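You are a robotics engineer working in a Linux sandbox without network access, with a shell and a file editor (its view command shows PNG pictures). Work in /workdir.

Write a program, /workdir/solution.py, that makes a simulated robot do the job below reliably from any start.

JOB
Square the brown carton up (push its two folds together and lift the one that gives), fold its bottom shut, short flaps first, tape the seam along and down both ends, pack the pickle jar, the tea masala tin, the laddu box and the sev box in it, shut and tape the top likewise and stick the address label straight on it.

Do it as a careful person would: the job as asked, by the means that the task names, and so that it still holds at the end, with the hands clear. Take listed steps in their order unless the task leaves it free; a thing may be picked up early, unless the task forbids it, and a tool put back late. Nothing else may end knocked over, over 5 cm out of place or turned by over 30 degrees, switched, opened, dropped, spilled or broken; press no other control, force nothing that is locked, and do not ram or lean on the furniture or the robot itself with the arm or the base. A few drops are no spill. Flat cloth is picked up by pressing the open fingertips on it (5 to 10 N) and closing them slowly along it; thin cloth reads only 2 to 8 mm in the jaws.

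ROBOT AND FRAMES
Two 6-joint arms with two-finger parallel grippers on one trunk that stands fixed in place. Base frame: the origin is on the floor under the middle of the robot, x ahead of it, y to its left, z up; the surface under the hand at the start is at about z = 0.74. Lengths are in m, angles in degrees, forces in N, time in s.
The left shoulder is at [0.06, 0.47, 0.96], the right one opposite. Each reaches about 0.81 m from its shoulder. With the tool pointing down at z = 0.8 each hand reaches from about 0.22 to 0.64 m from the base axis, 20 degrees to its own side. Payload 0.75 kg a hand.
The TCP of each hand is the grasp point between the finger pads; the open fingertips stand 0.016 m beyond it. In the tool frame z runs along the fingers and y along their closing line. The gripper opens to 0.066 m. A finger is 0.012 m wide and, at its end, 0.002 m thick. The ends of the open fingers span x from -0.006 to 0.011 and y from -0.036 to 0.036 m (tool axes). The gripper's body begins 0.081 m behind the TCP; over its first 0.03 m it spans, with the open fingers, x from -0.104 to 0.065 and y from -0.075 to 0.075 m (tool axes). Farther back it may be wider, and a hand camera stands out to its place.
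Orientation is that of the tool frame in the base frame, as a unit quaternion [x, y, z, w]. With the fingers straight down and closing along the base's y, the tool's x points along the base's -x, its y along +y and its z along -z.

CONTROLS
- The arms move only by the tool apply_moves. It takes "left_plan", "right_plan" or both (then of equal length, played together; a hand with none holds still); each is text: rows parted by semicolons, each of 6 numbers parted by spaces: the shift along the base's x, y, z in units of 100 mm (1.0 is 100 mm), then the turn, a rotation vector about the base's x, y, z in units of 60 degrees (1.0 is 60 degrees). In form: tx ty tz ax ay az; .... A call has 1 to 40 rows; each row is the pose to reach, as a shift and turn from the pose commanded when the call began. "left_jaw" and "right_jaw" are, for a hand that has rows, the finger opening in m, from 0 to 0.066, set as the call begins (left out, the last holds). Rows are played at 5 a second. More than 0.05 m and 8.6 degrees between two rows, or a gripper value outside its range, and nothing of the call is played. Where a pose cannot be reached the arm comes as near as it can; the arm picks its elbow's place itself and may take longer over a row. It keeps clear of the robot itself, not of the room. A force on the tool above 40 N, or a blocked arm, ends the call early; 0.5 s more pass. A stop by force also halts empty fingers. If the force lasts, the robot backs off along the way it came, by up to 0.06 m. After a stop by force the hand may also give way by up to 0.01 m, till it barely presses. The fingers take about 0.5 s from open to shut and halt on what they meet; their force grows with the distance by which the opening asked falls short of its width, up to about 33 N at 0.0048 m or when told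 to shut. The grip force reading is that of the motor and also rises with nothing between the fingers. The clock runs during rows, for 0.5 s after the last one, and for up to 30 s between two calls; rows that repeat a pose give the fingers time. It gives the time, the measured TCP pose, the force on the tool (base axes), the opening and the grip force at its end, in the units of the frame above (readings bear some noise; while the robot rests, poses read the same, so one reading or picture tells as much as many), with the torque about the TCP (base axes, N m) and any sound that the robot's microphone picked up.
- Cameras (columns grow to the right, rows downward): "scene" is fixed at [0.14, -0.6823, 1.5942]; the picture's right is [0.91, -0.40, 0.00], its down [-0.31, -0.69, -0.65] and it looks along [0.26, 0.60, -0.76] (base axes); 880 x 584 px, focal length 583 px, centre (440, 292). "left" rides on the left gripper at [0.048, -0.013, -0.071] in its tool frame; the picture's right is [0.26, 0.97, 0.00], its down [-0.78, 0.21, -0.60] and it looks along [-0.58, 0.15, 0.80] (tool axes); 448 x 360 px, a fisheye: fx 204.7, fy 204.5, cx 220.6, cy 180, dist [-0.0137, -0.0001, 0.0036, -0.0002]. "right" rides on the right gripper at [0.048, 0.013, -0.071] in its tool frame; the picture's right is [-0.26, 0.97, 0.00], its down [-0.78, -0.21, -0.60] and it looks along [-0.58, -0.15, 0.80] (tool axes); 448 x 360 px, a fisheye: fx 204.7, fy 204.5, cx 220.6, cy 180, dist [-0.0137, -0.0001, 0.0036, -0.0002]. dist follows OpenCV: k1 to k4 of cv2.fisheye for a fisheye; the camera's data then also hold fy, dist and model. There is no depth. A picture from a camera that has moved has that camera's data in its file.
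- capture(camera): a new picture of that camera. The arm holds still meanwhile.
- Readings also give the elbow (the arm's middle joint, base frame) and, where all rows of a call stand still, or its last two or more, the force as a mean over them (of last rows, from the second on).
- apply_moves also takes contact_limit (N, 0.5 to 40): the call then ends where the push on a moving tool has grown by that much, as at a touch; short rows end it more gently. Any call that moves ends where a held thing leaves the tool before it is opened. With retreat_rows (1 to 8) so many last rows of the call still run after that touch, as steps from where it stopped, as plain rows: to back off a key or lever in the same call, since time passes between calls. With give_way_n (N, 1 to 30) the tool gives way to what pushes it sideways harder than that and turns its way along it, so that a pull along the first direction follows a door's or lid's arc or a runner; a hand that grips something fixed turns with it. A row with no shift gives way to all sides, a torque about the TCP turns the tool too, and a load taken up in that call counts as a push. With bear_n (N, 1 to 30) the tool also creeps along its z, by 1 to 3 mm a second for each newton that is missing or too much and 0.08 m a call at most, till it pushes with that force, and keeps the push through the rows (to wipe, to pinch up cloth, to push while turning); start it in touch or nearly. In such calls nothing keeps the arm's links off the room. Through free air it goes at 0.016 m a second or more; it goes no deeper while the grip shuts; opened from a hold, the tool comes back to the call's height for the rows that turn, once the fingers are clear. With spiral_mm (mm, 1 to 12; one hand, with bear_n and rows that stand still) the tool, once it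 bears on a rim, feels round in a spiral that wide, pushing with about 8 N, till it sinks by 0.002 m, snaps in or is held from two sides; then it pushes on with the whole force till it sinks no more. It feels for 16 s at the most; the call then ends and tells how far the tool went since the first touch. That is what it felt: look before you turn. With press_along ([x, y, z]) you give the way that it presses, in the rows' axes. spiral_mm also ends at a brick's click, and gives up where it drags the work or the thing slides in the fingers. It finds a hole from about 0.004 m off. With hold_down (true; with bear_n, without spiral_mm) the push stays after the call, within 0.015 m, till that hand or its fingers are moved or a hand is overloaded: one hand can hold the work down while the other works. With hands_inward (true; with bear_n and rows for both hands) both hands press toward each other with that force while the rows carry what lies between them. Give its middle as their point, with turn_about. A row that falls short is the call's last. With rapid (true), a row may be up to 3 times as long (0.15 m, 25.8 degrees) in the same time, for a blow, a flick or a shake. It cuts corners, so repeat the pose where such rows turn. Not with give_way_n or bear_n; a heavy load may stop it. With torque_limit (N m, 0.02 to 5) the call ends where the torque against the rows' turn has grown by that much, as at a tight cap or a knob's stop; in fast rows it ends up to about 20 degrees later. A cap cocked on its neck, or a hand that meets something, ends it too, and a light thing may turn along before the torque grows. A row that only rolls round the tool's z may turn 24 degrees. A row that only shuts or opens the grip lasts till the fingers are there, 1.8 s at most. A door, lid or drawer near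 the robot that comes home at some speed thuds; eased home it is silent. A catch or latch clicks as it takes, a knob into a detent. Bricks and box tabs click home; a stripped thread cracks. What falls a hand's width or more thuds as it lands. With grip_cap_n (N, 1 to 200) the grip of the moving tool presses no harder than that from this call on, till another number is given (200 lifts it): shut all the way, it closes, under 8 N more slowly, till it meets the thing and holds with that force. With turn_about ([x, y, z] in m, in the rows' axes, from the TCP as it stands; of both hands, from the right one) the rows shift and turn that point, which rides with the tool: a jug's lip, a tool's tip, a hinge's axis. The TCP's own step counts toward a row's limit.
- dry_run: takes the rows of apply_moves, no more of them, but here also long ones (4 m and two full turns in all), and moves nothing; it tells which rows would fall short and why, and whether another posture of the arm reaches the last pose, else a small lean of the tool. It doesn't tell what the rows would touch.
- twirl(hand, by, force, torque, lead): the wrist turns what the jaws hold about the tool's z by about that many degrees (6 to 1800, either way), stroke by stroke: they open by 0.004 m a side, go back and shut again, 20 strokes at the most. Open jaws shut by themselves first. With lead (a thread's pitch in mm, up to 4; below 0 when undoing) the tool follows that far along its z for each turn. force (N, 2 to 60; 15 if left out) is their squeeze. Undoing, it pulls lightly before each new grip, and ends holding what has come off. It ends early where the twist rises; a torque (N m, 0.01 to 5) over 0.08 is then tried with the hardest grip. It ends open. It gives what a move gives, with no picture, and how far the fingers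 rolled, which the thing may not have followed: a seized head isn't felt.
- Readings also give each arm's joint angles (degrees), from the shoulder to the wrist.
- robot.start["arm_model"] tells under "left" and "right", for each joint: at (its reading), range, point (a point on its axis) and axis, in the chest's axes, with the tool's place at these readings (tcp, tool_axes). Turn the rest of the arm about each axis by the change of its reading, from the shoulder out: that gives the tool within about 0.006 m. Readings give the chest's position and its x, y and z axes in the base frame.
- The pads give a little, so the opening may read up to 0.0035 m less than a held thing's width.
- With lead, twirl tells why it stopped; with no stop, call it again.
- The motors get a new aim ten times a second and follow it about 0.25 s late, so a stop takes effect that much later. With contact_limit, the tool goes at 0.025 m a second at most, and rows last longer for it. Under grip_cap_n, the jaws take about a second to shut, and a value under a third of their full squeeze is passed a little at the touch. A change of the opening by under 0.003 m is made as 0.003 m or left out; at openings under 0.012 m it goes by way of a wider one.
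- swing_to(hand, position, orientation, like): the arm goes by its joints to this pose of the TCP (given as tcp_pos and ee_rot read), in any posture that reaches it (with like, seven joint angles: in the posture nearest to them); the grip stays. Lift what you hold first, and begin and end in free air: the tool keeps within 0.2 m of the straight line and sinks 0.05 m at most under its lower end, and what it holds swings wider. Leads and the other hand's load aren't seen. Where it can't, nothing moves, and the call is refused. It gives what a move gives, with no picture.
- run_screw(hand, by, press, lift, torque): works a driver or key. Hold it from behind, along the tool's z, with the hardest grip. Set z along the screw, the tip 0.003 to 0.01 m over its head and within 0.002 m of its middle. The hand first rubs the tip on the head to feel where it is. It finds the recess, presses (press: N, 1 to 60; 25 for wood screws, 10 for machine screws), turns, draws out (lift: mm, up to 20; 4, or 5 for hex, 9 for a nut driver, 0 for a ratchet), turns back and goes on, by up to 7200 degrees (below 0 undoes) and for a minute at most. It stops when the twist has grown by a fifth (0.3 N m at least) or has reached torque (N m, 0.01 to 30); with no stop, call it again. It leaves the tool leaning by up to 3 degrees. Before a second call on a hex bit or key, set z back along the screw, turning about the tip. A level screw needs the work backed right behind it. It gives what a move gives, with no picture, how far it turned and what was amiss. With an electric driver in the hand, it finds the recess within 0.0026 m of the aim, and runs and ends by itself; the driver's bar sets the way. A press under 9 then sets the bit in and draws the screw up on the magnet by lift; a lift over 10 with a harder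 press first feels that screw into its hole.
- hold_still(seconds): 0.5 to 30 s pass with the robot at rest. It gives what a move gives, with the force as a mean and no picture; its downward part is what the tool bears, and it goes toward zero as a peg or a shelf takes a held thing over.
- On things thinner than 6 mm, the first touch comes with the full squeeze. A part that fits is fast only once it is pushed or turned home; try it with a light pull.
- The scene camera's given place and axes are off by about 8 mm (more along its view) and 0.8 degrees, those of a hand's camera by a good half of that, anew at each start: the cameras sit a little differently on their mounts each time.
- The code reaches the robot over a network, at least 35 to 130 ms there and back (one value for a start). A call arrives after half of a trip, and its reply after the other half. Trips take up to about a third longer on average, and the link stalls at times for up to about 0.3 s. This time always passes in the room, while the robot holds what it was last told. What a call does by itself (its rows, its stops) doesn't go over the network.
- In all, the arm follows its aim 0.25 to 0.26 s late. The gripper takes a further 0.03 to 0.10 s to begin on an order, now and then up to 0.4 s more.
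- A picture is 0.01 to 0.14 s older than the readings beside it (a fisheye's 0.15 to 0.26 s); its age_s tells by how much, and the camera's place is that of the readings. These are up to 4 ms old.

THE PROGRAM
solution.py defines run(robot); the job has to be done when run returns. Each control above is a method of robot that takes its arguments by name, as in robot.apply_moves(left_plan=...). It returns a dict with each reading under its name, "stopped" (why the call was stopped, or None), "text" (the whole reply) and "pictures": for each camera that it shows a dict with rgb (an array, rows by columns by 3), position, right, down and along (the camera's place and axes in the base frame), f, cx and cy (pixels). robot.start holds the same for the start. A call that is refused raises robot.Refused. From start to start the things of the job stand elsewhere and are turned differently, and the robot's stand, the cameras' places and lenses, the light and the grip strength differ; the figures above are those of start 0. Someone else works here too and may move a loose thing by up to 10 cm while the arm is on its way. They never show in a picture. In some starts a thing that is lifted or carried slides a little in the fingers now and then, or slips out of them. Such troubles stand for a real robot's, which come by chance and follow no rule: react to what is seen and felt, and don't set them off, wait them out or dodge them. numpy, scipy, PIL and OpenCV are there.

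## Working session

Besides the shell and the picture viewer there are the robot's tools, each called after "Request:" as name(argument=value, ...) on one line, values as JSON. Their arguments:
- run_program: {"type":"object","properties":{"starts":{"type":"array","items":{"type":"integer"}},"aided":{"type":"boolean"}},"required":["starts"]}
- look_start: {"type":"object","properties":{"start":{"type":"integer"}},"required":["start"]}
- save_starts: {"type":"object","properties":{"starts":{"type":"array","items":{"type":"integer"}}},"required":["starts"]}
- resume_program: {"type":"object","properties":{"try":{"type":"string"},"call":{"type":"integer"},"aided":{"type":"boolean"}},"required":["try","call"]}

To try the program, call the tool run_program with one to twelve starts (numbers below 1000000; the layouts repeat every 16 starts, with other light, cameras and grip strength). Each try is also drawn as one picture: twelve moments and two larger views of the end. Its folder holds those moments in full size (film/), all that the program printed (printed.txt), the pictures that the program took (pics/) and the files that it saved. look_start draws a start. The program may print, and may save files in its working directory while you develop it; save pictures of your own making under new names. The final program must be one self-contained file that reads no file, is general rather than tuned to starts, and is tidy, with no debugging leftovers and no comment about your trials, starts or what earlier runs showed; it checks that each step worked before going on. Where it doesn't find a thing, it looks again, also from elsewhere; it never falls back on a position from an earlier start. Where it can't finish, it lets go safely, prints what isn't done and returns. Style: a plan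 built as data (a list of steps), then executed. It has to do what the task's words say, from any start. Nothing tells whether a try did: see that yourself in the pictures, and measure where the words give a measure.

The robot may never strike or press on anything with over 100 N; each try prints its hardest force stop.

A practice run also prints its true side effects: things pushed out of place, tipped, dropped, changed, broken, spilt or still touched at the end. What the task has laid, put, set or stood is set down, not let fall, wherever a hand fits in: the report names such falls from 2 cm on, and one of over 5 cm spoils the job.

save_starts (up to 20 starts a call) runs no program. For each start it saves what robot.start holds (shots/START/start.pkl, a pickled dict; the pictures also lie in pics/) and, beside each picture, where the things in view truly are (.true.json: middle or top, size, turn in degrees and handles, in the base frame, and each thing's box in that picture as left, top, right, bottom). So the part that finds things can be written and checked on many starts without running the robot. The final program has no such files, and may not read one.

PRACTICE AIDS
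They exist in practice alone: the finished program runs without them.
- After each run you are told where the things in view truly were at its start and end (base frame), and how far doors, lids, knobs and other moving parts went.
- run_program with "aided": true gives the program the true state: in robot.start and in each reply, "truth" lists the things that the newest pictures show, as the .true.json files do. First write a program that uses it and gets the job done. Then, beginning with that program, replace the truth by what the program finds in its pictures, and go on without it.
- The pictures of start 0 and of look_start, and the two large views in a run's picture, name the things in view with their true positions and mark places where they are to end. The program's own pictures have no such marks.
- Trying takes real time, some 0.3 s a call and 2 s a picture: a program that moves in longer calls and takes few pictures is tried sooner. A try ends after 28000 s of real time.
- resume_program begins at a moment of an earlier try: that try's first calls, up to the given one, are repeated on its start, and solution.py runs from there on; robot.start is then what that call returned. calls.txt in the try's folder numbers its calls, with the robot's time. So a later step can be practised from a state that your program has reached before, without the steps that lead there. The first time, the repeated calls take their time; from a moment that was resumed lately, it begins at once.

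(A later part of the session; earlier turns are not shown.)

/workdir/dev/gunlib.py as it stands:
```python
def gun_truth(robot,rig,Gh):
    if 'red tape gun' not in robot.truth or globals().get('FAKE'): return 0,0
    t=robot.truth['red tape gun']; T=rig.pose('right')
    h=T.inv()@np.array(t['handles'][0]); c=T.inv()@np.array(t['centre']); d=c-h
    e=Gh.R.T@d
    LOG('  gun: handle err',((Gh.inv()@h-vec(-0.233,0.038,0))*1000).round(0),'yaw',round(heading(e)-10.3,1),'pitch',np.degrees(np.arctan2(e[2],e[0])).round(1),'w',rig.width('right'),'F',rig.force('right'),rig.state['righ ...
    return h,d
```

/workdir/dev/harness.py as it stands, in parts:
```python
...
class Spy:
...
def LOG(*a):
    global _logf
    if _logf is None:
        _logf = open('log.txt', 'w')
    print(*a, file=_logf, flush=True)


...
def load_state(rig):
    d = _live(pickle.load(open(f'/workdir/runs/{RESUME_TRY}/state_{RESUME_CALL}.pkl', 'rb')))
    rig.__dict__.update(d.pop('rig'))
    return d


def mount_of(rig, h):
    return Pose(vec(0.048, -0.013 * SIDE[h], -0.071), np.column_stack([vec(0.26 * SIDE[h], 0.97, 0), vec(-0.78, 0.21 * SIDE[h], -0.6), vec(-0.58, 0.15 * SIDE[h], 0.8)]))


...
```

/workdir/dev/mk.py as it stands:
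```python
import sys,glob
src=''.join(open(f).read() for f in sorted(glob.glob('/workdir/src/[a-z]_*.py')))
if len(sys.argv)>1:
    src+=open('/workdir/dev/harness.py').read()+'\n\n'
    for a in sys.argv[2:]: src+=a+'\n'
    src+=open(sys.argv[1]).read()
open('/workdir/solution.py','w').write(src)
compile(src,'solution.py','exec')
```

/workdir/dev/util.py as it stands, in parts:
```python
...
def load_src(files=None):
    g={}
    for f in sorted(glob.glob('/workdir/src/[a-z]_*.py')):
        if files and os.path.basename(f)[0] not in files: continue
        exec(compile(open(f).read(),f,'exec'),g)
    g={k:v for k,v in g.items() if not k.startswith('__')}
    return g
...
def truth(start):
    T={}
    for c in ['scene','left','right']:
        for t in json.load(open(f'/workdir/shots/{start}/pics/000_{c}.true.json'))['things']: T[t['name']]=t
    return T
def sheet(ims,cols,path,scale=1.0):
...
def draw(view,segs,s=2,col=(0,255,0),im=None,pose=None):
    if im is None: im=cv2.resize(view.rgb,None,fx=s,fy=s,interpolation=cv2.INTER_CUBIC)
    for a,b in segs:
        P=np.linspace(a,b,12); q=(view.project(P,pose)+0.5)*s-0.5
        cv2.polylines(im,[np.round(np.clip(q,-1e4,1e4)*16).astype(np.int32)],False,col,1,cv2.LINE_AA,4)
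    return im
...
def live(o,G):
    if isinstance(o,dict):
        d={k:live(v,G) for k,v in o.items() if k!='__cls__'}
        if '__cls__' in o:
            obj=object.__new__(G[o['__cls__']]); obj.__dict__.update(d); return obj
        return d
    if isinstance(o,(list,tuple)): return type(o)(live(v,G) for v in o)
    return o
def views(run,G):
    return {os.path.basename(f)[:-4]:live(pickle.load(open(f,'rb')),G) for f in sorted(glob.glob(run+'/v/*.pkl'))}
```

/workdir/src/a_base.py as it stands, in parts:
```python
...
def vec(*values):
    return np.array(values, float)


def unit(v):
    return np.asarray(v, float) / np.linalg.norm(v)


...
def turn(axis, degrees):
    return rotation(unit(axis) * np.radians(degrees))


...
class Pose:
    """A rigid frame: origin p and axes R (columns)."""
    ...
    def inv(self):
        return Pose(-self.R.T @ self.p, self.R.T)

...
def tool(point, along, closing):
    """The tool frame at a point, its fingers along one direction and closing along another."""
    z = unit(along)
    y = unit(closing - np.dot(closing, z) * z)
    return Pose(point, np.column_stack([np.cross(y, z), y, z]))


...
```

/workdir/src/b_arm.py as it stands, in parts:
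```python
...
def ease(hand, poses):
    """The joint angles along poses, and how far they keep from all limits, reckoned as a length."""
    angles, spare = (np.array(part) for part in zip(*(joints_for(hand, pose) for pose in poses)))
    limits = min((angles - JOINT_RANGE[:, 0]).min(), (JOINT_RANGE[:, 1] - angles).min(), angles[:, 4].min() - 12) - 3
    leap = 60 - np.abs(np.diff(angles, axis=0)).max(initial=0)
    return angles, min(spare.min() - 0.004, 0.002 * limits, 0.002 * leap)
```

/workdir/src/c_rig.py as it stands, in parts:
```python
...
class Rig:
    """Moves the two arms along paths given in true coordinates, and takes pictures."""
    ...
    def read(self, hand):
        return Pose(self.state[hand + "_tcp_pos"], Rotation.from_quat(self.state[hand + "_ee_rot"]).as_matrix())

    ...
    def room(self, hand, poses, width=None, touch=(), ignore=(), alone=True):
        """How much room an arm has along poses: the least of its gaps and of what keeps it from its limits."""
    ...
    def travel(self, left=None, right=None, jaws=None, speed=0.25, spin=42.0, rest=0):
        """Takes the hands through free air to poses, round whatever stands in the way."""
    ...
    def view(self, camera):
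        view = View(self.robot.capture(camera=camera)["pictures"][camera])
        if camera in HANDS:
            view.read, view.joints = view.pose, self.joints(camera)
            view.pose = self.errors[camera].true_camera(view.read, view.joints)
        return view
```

View /workdir/tmp/b.png

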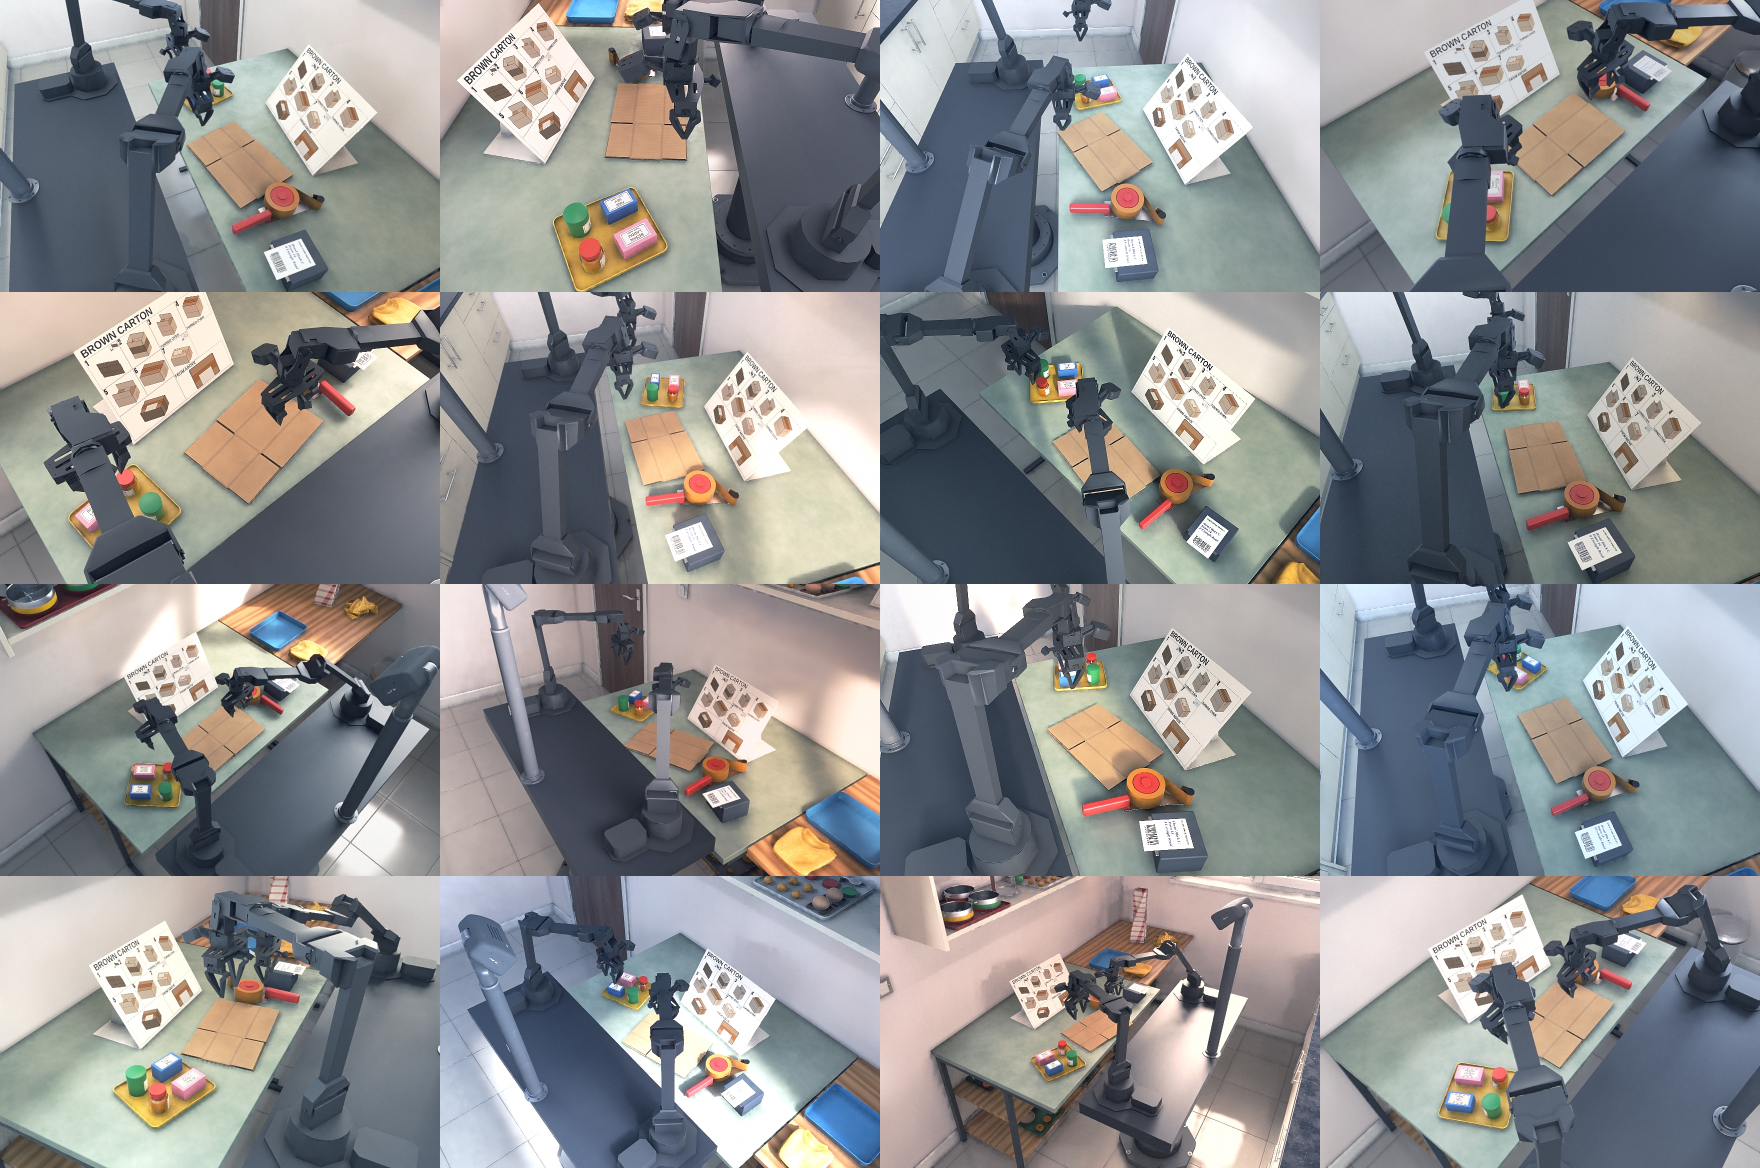

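```bash
cd /workdir/dev; cat > an_ov.py <<'E'
from util import *
import itertools
G=load_src(); globals().update(G)
def readlog(run):
    out=[];f=open(run+'/log.pkl','rb')
    while True:
        try: out.append(pickle.load(f))
        except EOFError: return out
run='/workdir/runs/051_start1'; L={r['n']:r for r in readlog(run)}; V=views(run,G); ims=[]
def segs(t):
    P=Pose(t['centre'],turn(Z,t['yaw'])); h=np.array(t['size'])/2
    if 'jar' in t['name'] or 'tin' in t['name']:
        c=[P@vec(h[0]*np.cos(a),h[0]*np.sin(a),h[2]) for a in np.linspace(0,6.283,17)]
    else: c=[P@(h*vec(*s)) for s in ((1,1,1),(1,-1,1),(-1,-1,1),(-1,1,1),(1,1,1))]
    return list(zip(c,c[1:]))
for k in ('0250_left','0266_left','0284_left'):
    v=V[k]; n=int(k[:4]); print(k,v.joints)
    ims.append(draw(v,[s for t in L[n]['reply']['truth'] if any(w in t['name'] for w in ('jar','tin','box','tray')) and 'size' in t for s in segs(t)],1.5,(255,0,255)))
sheet(ims,3,'/workdir/tmp/a.png')
for n in (247,248,263,264,281,282): print(n,L[n]['state']['left_joint angles'],L[n]['state']['left_tcp_pos'],L[n]['state']['left_width'])
S=live(pickle.load(open(run+'/state_243.pkl','rb')),G); print(S['rig']['errors']['left'].values,S['rig']['errors']['right'].values)
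E
python3 an_ov.py
```

```text
0250_left [-2.8 31.1 72.6 10.1 81.5 47. ]
0266_left [  3.8  27.1  81.5  20.   57.2 -56.1]
0284_left [   4.7   19.   101.6    8.9   66.  -147.1]
247 [-3.1, 37.2, 0.0, 81.8, 11.4, 65.6, 44.6] [0.5383, 0.4597, 0.8215] 0.0658
248 [-3.3, 37.4, 0.0, 81.9, 11.6, 65.6, 44.5] [0.5378, 0.4606, 0.8196] 0.043
263 [3.7, 35.0, 0.0, 88.5, 24.1, 43.1, -62.4] [0.5795, 0.3809, 0.8218] 0.066
264 [3.7, 35.0, 0.0, 88.8, 24.7, 42.7, -62.8] [0.5788, 0.3798, 0.8207] 0.0544
281 [4.7, 27.0, 0.0, 105.5, 10.4, 52.9, -148.1] [0.4496, 0.4088, 0.8011] 0.066
282 [4.1, 26.9, 0.0, 105.5, 10.0, 52.1, -148.7] [0.4531, 0.4143, 0.8009] 0.0
[ 0.2044  0.4584 -0.3958 -2.9223  2.0869 -0.1333 -0.0008  0.0021  0.0034  0.006   0.0108 -0.0002] [ 0.4073  0.1406 -0.3701  1.1547 -1.2561 -2.2975 -0.0103 -0.      0.0133 -0.0036 -0.0034 -0.0007]
```

View /workdir/tmp/a.png

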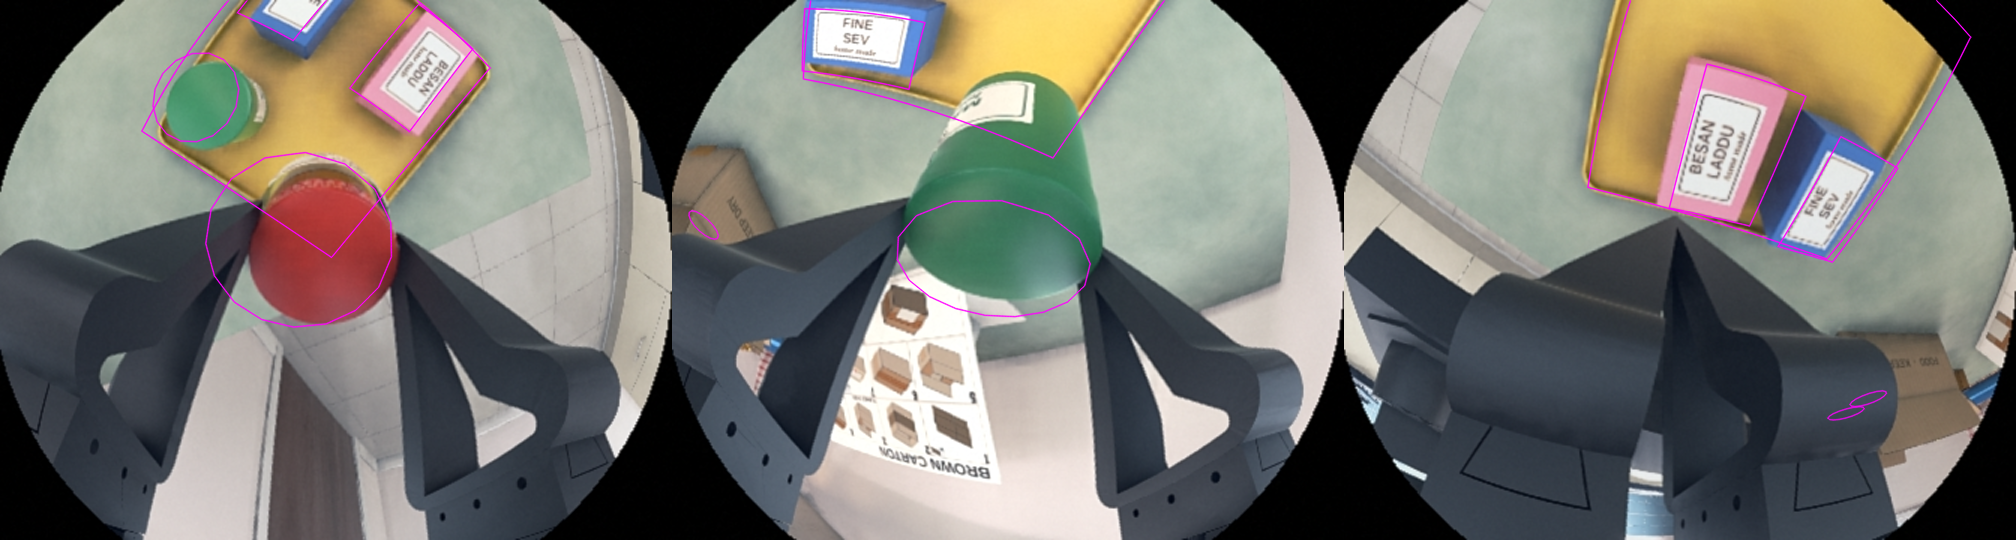

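```bash
cd /workdir/dev
cat > lay2.py <<'E'
from util import *
def world(s):
    T={}
    for k in (s%16,s%16+16):
        for c in ('scene','left','right'):
            for t in json.load(open(f'/workdir/shots/{k}/pics/000_{c}.true.json'))['things']: T.setdefault(t['name'],t)
    if s%16==1: T['red tape gun']=dict(centre=[0.446,-0.28,0.769],yaw=-7)
    return T
if __name__=='__main__':
    names=set()
    for s in range(16):
        T=world(s); names|=set(T)
        f=lambda n:('%.3f,%.3f/%d'%(*T[n]['centre'][:2],T[n]['yaw']) if n in T else '-')
        print(s,'front',f('brown carton'),'gun',f('red tape gun'),'label',f('address label'),'feed',f('label feeder'),'tray',f('yellow tray'),'leaf',*[f(n) for n in T if 'leaf' in n or 'instr' in n or 'sheet' in n])
    print(sorted(n for n in names if 'brown carton' not in n)); T=world(0); print(T['address label'],T.get('label feeder'),world(2).get('label feeder'))
E
python3 lay2.py; cat map2.py | cut -c1-400; cat map1.py | cut -c1-300
```

```text
0 front - gun 0.488,-0.327/1 label 0.427,-0.499/-95 feed - tray 0.510,0.334/-79 leaf
1 front 0.427,0.050/-91 gun 0.446,-0.280/-7 label 0.382,-0.460/-82 feed - tray 0.505,0.395/-62 leaf
2 front 0.393,0.153/-62 gun 0.444,-0.177/-6 label 0.440,-0.348/-90 feed - tray 0.420,0.439/102 leaf
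3 front 0.425,-0.010/-90 gun - label 0.393,-0.495/-90 feed - tray 0.441,0.268/45 leaf
4 front 0.367,0.077/-79 gun - label 0.387,-0.401/-85 feed - tray 0.408,0.423/-172 leaf
5 front 0.406,0.037/-87 gun 0.447,-0.283/-6 label 0.383,-0.459/-84 feed - tray 0.505,0.294/160 leaf
6 front 0.459,0.052/-99 gun 0.498,-0.280/-3 label 0.452,-0.460/-85 feed - tray - leaf
7 front 0.426,0.040/-96 gun 0.426,-0.295/3 label 0.412,-0.458/-86 feed - tray 0.419,0.372/166 leaf
8 front 0.424,0.090/-90 gun - label 0.393,-0.395/-90 feed - tray 0.438,0.399/132 leaf
9 front 0.376,0.048/-65 gun - label 0.332,-0.454/-100 feed - tray 0.461,0.354/115 leaf
10 front 0.390,-0.073/-72 gun - label 0.412,-0.550/-108 feed - tray 0.467,0.276/-105 leaf
11 front 0.462,-0.070/-82 gun - label 0.421,-0.551/-90 feed - tray 0.406,0.290/30 leaf
12 front 0.432,0.126/-83 gun 0.447,-0.187/0 label 0.380,-0.349/-88 feed - tray 0.495,0.399/-19 leaf
13 front 0.370,-0.014/-75 gun 0.417,-0.345/-4 label 0.402,-0.495/-94 feed - tray 0.460,0.303/-160 leaf 0.696,-0.137/-92
14 front 0.452,0.076/-104 gun - label 0.374,-0.402/-93 feed - tray 0.462,0.357/154 leaf
15 front 0.414,-0.007/-90 gun 0.437,-0.324/1 label 0.390,-0.503/-88 feed - tray 0.441,0.322/116 leaf
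['address label', 'laddu box', 'leaflet', 'pickle jar', 'red tape gun', 'sev box', 'tea masala tin', 'yellow tray']
{'name': 'address label', 'centre': [0.427, -0.499, 0.815], 'size': [0.076, 0.114, 0.0], 'yaw': -95.0, 'tilt': 0, 'foot_top_z': [0.814, 0.816], 'box': [528, 477, 631, 560]} None None
exec(open('map1.py').read().split('for h in (0.166')[0])
for h,yaw,x,y in ((0.166,-45,0.39,-0.04),(0.166,-60,0.39,-0.1),(0.096,-45,0.39,-0.04),(0.096,-30,0.39,-0.04),(0.166,-30,0.39,-0.04)):
    F=Pose((x,y,TABLE+h),turn(Z,yaw)); print(h,yaw,x,y)
    for px,pz,l in ((0.121,-0.05,-50),(0.121,-0.05,-30),(-0.121,0,30),(-0.121,-0.07,35),(-0.121,-0.07,55),(-0.121,-0.07,70)):
        P=gun_at(F,px,pz,l)@grip; q,sp=joints_for('right',P); print('   ',l,q.round(0),round(sp,3),round(rig.gaps(rig.balls('right',[q],0.022))[0],3),P.p.round(2))
from util import *
G=load_src(); globals().update(G); exec(open('/workdir/dev/lib1.py').read())
class R: start=pickle.load(open('/workdir/shots/1/start.pkl','rb'))
rig=Rig(R); grip=Pose((-0.196,0.0315,-0.007),turn(Y,-8)@GRIP.R); Gh=grip.inv(); rig.load['right']=np.c_[Gh@GUN_BALLS[:,:3],GUN_BALLS[:,3]]
rig.solids['leaflet']=[Solid(Pose((0.61,0,TABLE),turn(Y,30))@Pose((0.1,0,0.15)),(0.1,0.25,0.17))]
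for h in (0.166,0.096):
  for yaw in (0,-15,-30,-45,-60,-75):
    row=[]
    for x,y in ((0.36,-0.04),(0.39,-0.1),(0.39,-0.04),(0.39,0.04),(0.43,-0.04),(0.43,0.04)):
        F=Pose((x,y,TABLE+h),turn(Z,yaw))
        def ok(px,pz,l): return rig.room('right',[gun_at(F,px,pz,l)@grip],0.022)>0.004
        a=[l for l in range(0,-100,-5) if ok(0.121,-0.05,l) and ok(0.121,0,l)]
        b=[l for l in range(30,115,5) if ok(-0.121,-0.07,l) and ok(-0.121,-0.02,l)]
        row.append(f"{min(a) if a else '--':>4}/{max(b) if b else '--':<4}")
    print(h,yaw,*row)
```

```bash
cd /workdir; cat > dev/e_26.py <<'E'
exec(open('/workdir/dev/lib1.py').read())
def peek(rig,hand,tgt,gaze,dist):
    best=[]
    for ro in range(0,360,15):
        M=mount_of(None,hand); g=unit(vec(*gaze)); cam=tool(vec(*tgt)-g*dist,g,turn(g,ro)@np.cross(g,vec(0.3,0.2,1))); cam=Pose(cam.p,cam.R@turn(X,-17))
        T=cam@Pose(M.p,Rotation.from_matrix(M.R).as_matrix()).inv(); best.append((min(rig.room(hand,[T],0.066,alone=False),0.03)-1e-5*np.abs(ease(hand,[T])[0][0,[3,5]]).sum(),ro,T))
    s,ro,T=max(best,key=lambda b:b[0]); LOG('look',round(s,3),ro)
    if s>0.005: rig.travel(**{hand:T},jaws={hand:0.066},rest=2); return rig.view(hand)
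def run(robot):
    robot=Spy(robot); rig=Rig(robot); S=load_state(rig); K=S['K']
    for tgt,gaze,dist in (((0.38,-0.46,0.815),(0,0,-1),0.17),((0.35,-0.46,0.8),(0.3,-0.8,-0.55),0.17),((0.35,-0.46,0.8),(0.6,-0.5,-0.5),0.16),((0.35,-0.46,0.8),(0.1,0.8,-0.5),0.17),((0.68,-0.08,0.83),(0.8,0.1,-0.55),0.17),((0.45,-0.285,0.77),(0,0,-1),0.22)):
        peek(rig,'right',tgt,gaze,dist)
    LOG([t for n,t in robot.truth.items() if 'label' in n or 'leaf' in n])
E
python3 dev/mk.py dev/e_26.py 'RESUME_CALL=205' "RESUME_TRY='047_start1'" && python3 dev/fake.py; cat tmp/fake/log.txt | cut -c1-100 | grep -v " mv"
```

```text
fake ok, sim s 25
look 0.03 315
look 0.029 285
look 0.026 300
look 0.028 270
look 0.029 300
look 0.03 300
[{'name': 'address label', 'centre': [0.382, -0.46, 0.815], 'size': [0.076, 0.114, 0.0], 'yaw': -82.
```

```bash
cd /workdir; ls; wc -l src/*.py dev/lib1.py; nproc
```

```text
dev
pics
runs
shots
solution.py
src
start0
tmp
  133 src/a_base.py
  132 src/b_arm.py
  225 src/c_rig.py
   56 src/d_edges.py
  154 src/e_flat.py
   44 src/f_carton.py
  153 dev/lib1.py
  897 total
2
```

```bash
cd /workdir; cat src/a_base.py src/b_arm.py
```

```text
"""Squares up a flat carton, tapes its bottom, packs it, tapes its top and labels it."""
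import cv2
import numpy as np
from scipy import ndimage
from scipy.optimize import least_squares
from scipy.spatial.transform import Rotation

TABLE = 0.74
X, Y, Z = np.eye(3)
HANDS = ("left", "right")


class Failure(Exception):
    """A step did not work and could not be put right."""


# ---------------------------------------------------------------- geometry

def vec(*values):
    return np.array(values, float)


def unit(v):
    return np.asarray(v, float) / np.linalg.norm(v)


def rotation(vector):
    return cv2.Rodrigues(np.array(vector, float))[0]


def turn(axis, degrees):
    return rotation(unit(axis) * np.radians(degrees))


def rotvec(matrix):
    return Rotation.from_matrix(matrix).as_rotvec()


def wrap(degrees, period=360.0):
    return (degrees + period / 2) % period - period / 2


def heading(v):
    return np.degrees(np.arctan2(v[1], v[0]))


class Pose:
    """A rigid frame: origin p and axes R (columns)."""

    def __init__(self, p=(0, 0, 0), R=None):
        self.p = np.array(p, float)
        self.R = np.eye(3) if R is None else np.array(R, float)

    def __matmul__(self, other):
        if isinstance(other, Pose):
            return Pose(self.p + self.R @ other.p, self.R @ other.R)
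        return np.asarray(other, float) @ self.R.T + self.p

    def inv(self):
        return Pose(-self.R.T @ self.p, self.R.T)

    def shifted(self, by):
        return Pose(self.p + by, self.R)

    def ahead(self, distance):
        return Pose(self.p + distance * self.R[:, 2], self.R)

    def turned(self, axis, degrees, about=None):
        about = self.p if about is None else about
        R = turn(axis, degrees)
        return Pose(about + R @ (self.p - about), R @ self.R)

    def nudged(self, six):
        return Pose(self.p + six[:3], rotation(six[3:6]) @ self.R)

    def to(self, other):
        return np.r_[other.p - self.p, rotvec(other.R @ self.R.T)]

    def gap(self, other):
        six = self.to(other)
        return np.linalg.norm(six[:3]), np.degrees(np.linalg.norm(six[3:]))


def flat_pose(x, y, yaw, z=TABLE):
    return Pose((x, y, z), turn(Z, yaw))


def tool(point, along, closing):
    """The tool frame at a point, its fingers along one direction and closing along another."""
    z = unit(along)
    y = unit(closing - np.dot(closing, z) * z)
    return Pose(point, np.column_stack([np.cross(y, z), y, z]))


# ---------------------------------------------------------------- cameras

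class View:
    """A picture with its lens and the pose of its camera."""

    def __init__(self, picture):
        self.rgb = np.asarray(picture["rgb"])
        axes = np.column_stack([picture["right"], picture["down"], picture["along"]])
        self.pose = Pose(picture["position"], Rotation.from_matrix(axes).as_matrix())
        self.focal = vec(picture["f"], picture.get("fy", picture["f"]))
        self.centre = vec(picture["cx"], picture["cy"]) - 0.5
        self.dist = np.asarray(picture["dist"]) if picture.get("model") == "fisheye" else None

    def _bend(self, angle):
        return angle * (1 + sum(k * angle ** (2 * i + 2) for i, k in enumerate(self.dist)))

    def project(self, points, pose=None):
        q = (pose or self.pose).inv() @ points
        if self.dist is None:
            return q[..., :2] / np.maximum(q[..., 2:], 1e-3) * self.focal + self.centre
        r = np.maximum(np.linalg.norm(q[..., :2], axis=-1, keepdims=True), 1e-9)
        angle = np.minimum(np.arctan2(r, q[..., 2:]), 1.7)
        return q[..., :2] / r * self._bend(angle) * self.focal + self.centre

    def rays(self, pixels):
        m = (np.asarray(pixels, float) - self.centre) / self.focal
        if self.dist is None:
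            d = np.concatenate([m, np.ones_like(m[..., :1])], -1)
        else:
            r = np.maximum(np.linalg.norm(m, axis=-1, keepdims=True), 1e-9)
            angle = r.copy()
            for _ in range(5):
                angle += r - self._bend(angle)
            d = np.concatenate([m / r * np.sin(angle), np.cos(angle)], -1)
        return (d / np.linalg.norm(d, axis=-1, keepdims=True)) @ self.pose.R.T

    def on_level(self, pixels, z):
        d = self.rays(pixels)
        return self.pose.p + d * (z - self.pose.p[2]) / np.minimum(d[..., 2:], -1e-3)


# ---------------------------------------------------------------- arms

UPPER_ARM, FOREARM, HAND_LENGTH = vec(0.05955, 0, 0.3), 0.3, 0.1997
JOINT_RANGE = np.array([[-175, 175], [-104, 70], [2, 178], [-175, 175], [-105, 126], [-175, 175]], float)
TOOL_AXES = np.column_stack([-Z, Y, X])
SIDE = {"left": 1.0, "right": -1.0}
HAND_CORNERS = np.array([(x, y, z) for x in (-0.104, 0.065) for y in (-0.075, 0.075) for z in (-0.081, -0.16)]
                        + [(0, -0.036, 0.016), (0, 0.036, 0.016)])


def other(hand):
    return HANDS[1 - HANDS.index(hand)]


def shoulder(hand):
    return vec(0.06, 0.47 * SIDE[hand], 0.96)


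def chain(hand, q):
    """The points and axes of the six joints, and the tool's pose, at joint angles q."""
    s = -SIDE[hand]
    R = turn(Z, s * q[0])
    axes = [s * Z, R[:, 1], R[:, 1]]
    R = R @ turn(Y, q[1])
    elbow = shoulder(hand) + R @ UPPER_ARM
    R = R @ turn(Y, q[2] - 90)
    wrist = elbow + FOREARM * R[:, 0]
    axes.append(s * R[:, 0])
    R = R @ turn(X, s * q[3])
    axes.append(R[:, 1])
    R = R @ turn(Y, q[4]) @ turn(X, s * q[5])
    axes.append(s * R[:, 0])
    points = np.array([shoulder(hand)] * 2 + [elbow] + [wrist] * 3)
    return points, np.array(axes), Pose(wrist + HAND_LENGTH * R[:, 0], R @ TOOL_AXES)


def joints_for(hand, pose):
    """Joint angles for a tool pose, with the wrist bent forward, and the reach to spare."""
    s = -SIDE[hand]
    d = pose.p - HAND_LENGTH * pose.R[:, 2] - shoulder(hand)
    upper = np.linalg.norm(UPPER_ARM)
    spare = upper + FOREARM - np.linalg.norm(d)
    span = min(np.linalg.norm(d), upper + FOREARM - 1e-6)
    lean = np.degrees(np.arctan2(UPPER_ARM[0], UPPER_ARM[2]))
    rise = np.degrees(np.arctan2(d[2], np.hypot(d[0], d[1])))
    at_shoulder = np.degrees(np.arccos((upper ** 2 + span ** 2 - FOREARM ** 2) / (2 * upper * span)))
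    at_elbow = np.degrees(np.arccos((upper ** 2 + FOREARM ** 2 - span ** 2) / (2 * upper * FOREARM)))
    arm = [s * heading(d), 90 - rise - at_shoulder - lean, 180 - at_elbow + lean]
    W = (turn(Z, heading(d)) @ turn(Y, arm[1] + arm[2] - 90)).T @ pose.R @ TOOL_AXES.T
    roll, twist = np.degrees(np.arctan2(W[1, 0], -W[2, 0])), np.degrees(np.arctan2(W[0, 1], W[0, 2]))
    bend = np.degrees(np.arccos(np.clip(W[0, 0], -1, 1)))
    return vec(*arm, s * roll, bend, s * twist), spare


def jacobian(hand, q, point=None):
    """How a point of the tool shifts and turns per degree of each joint."""
    points, axes, pose = chain(hand, q)
    return np.radians(np.c_[np.cross(axes, (pose.p if point is None else point) - points), axes].T)


class ArmErrors:
    """What lies between an arm's readings and the truth: the joints' zeros and the camera's seat."""

    SPREAD = np.r_[1.5, 0.4, 0.6, 3.0, 3.0, 4.0, [0.004] * 3, [0.008] * 3]

    def __init__(self, hand, values=None):
        self.hand = hand
        self.values = np.zeros(12) if values is None else values

    def true_pose(self, read, q):
        return chain(self.hand, q + self.values[:6])[2] @ chain(self.hand, q)[2].inv() @ read

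    def read_pose(self, pose, q):
        return chain(self.hand, q - self.values[:6])[2] @ chain(self.hand, q)[2].inv() @ pose

    def true_camera(self, read, q):
        nominal = chain(self.hand, q)[2]
        return chain(self.hand, q + self.values[:6])[2] @ (nominal.inv() @ read).nudged(self.values[6:])


# ---------------------------------------------------------------- room to move

class Solid:
    """A block, or a cylinder about its z, that the arms must keep clear of."""

    def __init__(self, pose, half, cylinder=False):
        self.pose, self.half, self.cylinder = pose, np.array(half, float), cylinder

    def distance(self, points):
        local = np.abs((points - self.pose.p) @ self.pose.R)
        if self.cylinder:
            local[..., 0], local[..., 1] = np.hypot(local[..., 0], local[..., 1]), 0
        out = local - self.half
        return np.linalg.norm(np.maximum(out, 0), axis=-1) + np.minimum(out.max(-1), 0)


FINGER_BALLS = [(0.002, 0.001, 0.012, 0.005)] + [
    (side * x, y, z, radius) for side in (-1, 1) for x, y, z, radius in
    ((0.005, 0.004, 0.0, 0.006), (0.01, 0.007, -0.017, 0.009), (0.016, 0.011, -0.04, 0.012), (0.014, 0.012, -0.063, 0.014))]
BODY_BALLS = ([(x, y, -0.098, 0.018) for x in (-0.012, 0.012) for y in (-0.058, -0.03, 0, 0.03, 0.058)]
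              + [(0, 0, -0.125, 0.035), (0, 0, -0.16, 0.037), (0, 0, -0.2, 0.044)] + [(-0.045, 0, -0.125, 0.02)]
              + [(-0.081, y, z, 0.023) for y in (-0.008, 0.008) for z in (-0.104, -0.135)])
FINGERS = 2 * len(FINGER_BALLS)


def hand_balls(hand, width):
    """Balls (x, y, z and radius, in the tool's frame) that cover a hand; those of the fingers come first."""
    fingers = [(x, side * (y + width / 2), z, radius) for side in (-1, 1) for x, y, z, radius in FINGER_BALLS]
    return np.array(fingers + BODY_BALLS + [(0.05, -0.013 * SIDE[hand], z, 0.017) for z in (-0.083, -0.1)])


def arm_balls(hand, q, on_tool):
    points, _, pose = chain(hand, q)
    links = [(*(points[0] + t * (points[2] - points[0])), 0.045) for t in (0.6, 0.8, 1.0)]
    links += [(*(points[2] + t * (points[3] - points[2])), 0.036) for t in np.arange(1, 7) / 7]
    return np.r_[np.c_[pose @ on_tool[:, :3], on_tool[:, 3]], links]


def apart(a, b):
    """The least gap between two sets of balls, or between each pair of two series of sets."""
    gaps = np.linalg.norm(a[..., :, None, :3] - b[..., None, :, :3], axis=-1) - a[..., :, None, 3] - b[..., None, :, 3]
    return gaps.min((-1, -2))


def ease(hand, poses):
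    """The joint angles along poses, and how far they keep from all limits, reckoned as a length."""
    angles, spare = (np.array(part) for part in zip(*(joints_for(hand, pose) for pose in poses)))
    limits = min((angles - JOINT_RANGE[:, 0]).min(), (JOINT_RANGE[:, 1] - angles).min(), angles[:, 4].min() - 12) - 3
    leap = 60 - np.abs(np.diff(angles, axis=0)).max(initial=0)
    return angles, min(spare.min() - 0.004, 0.002 * limits, 0.002 * leap)
```

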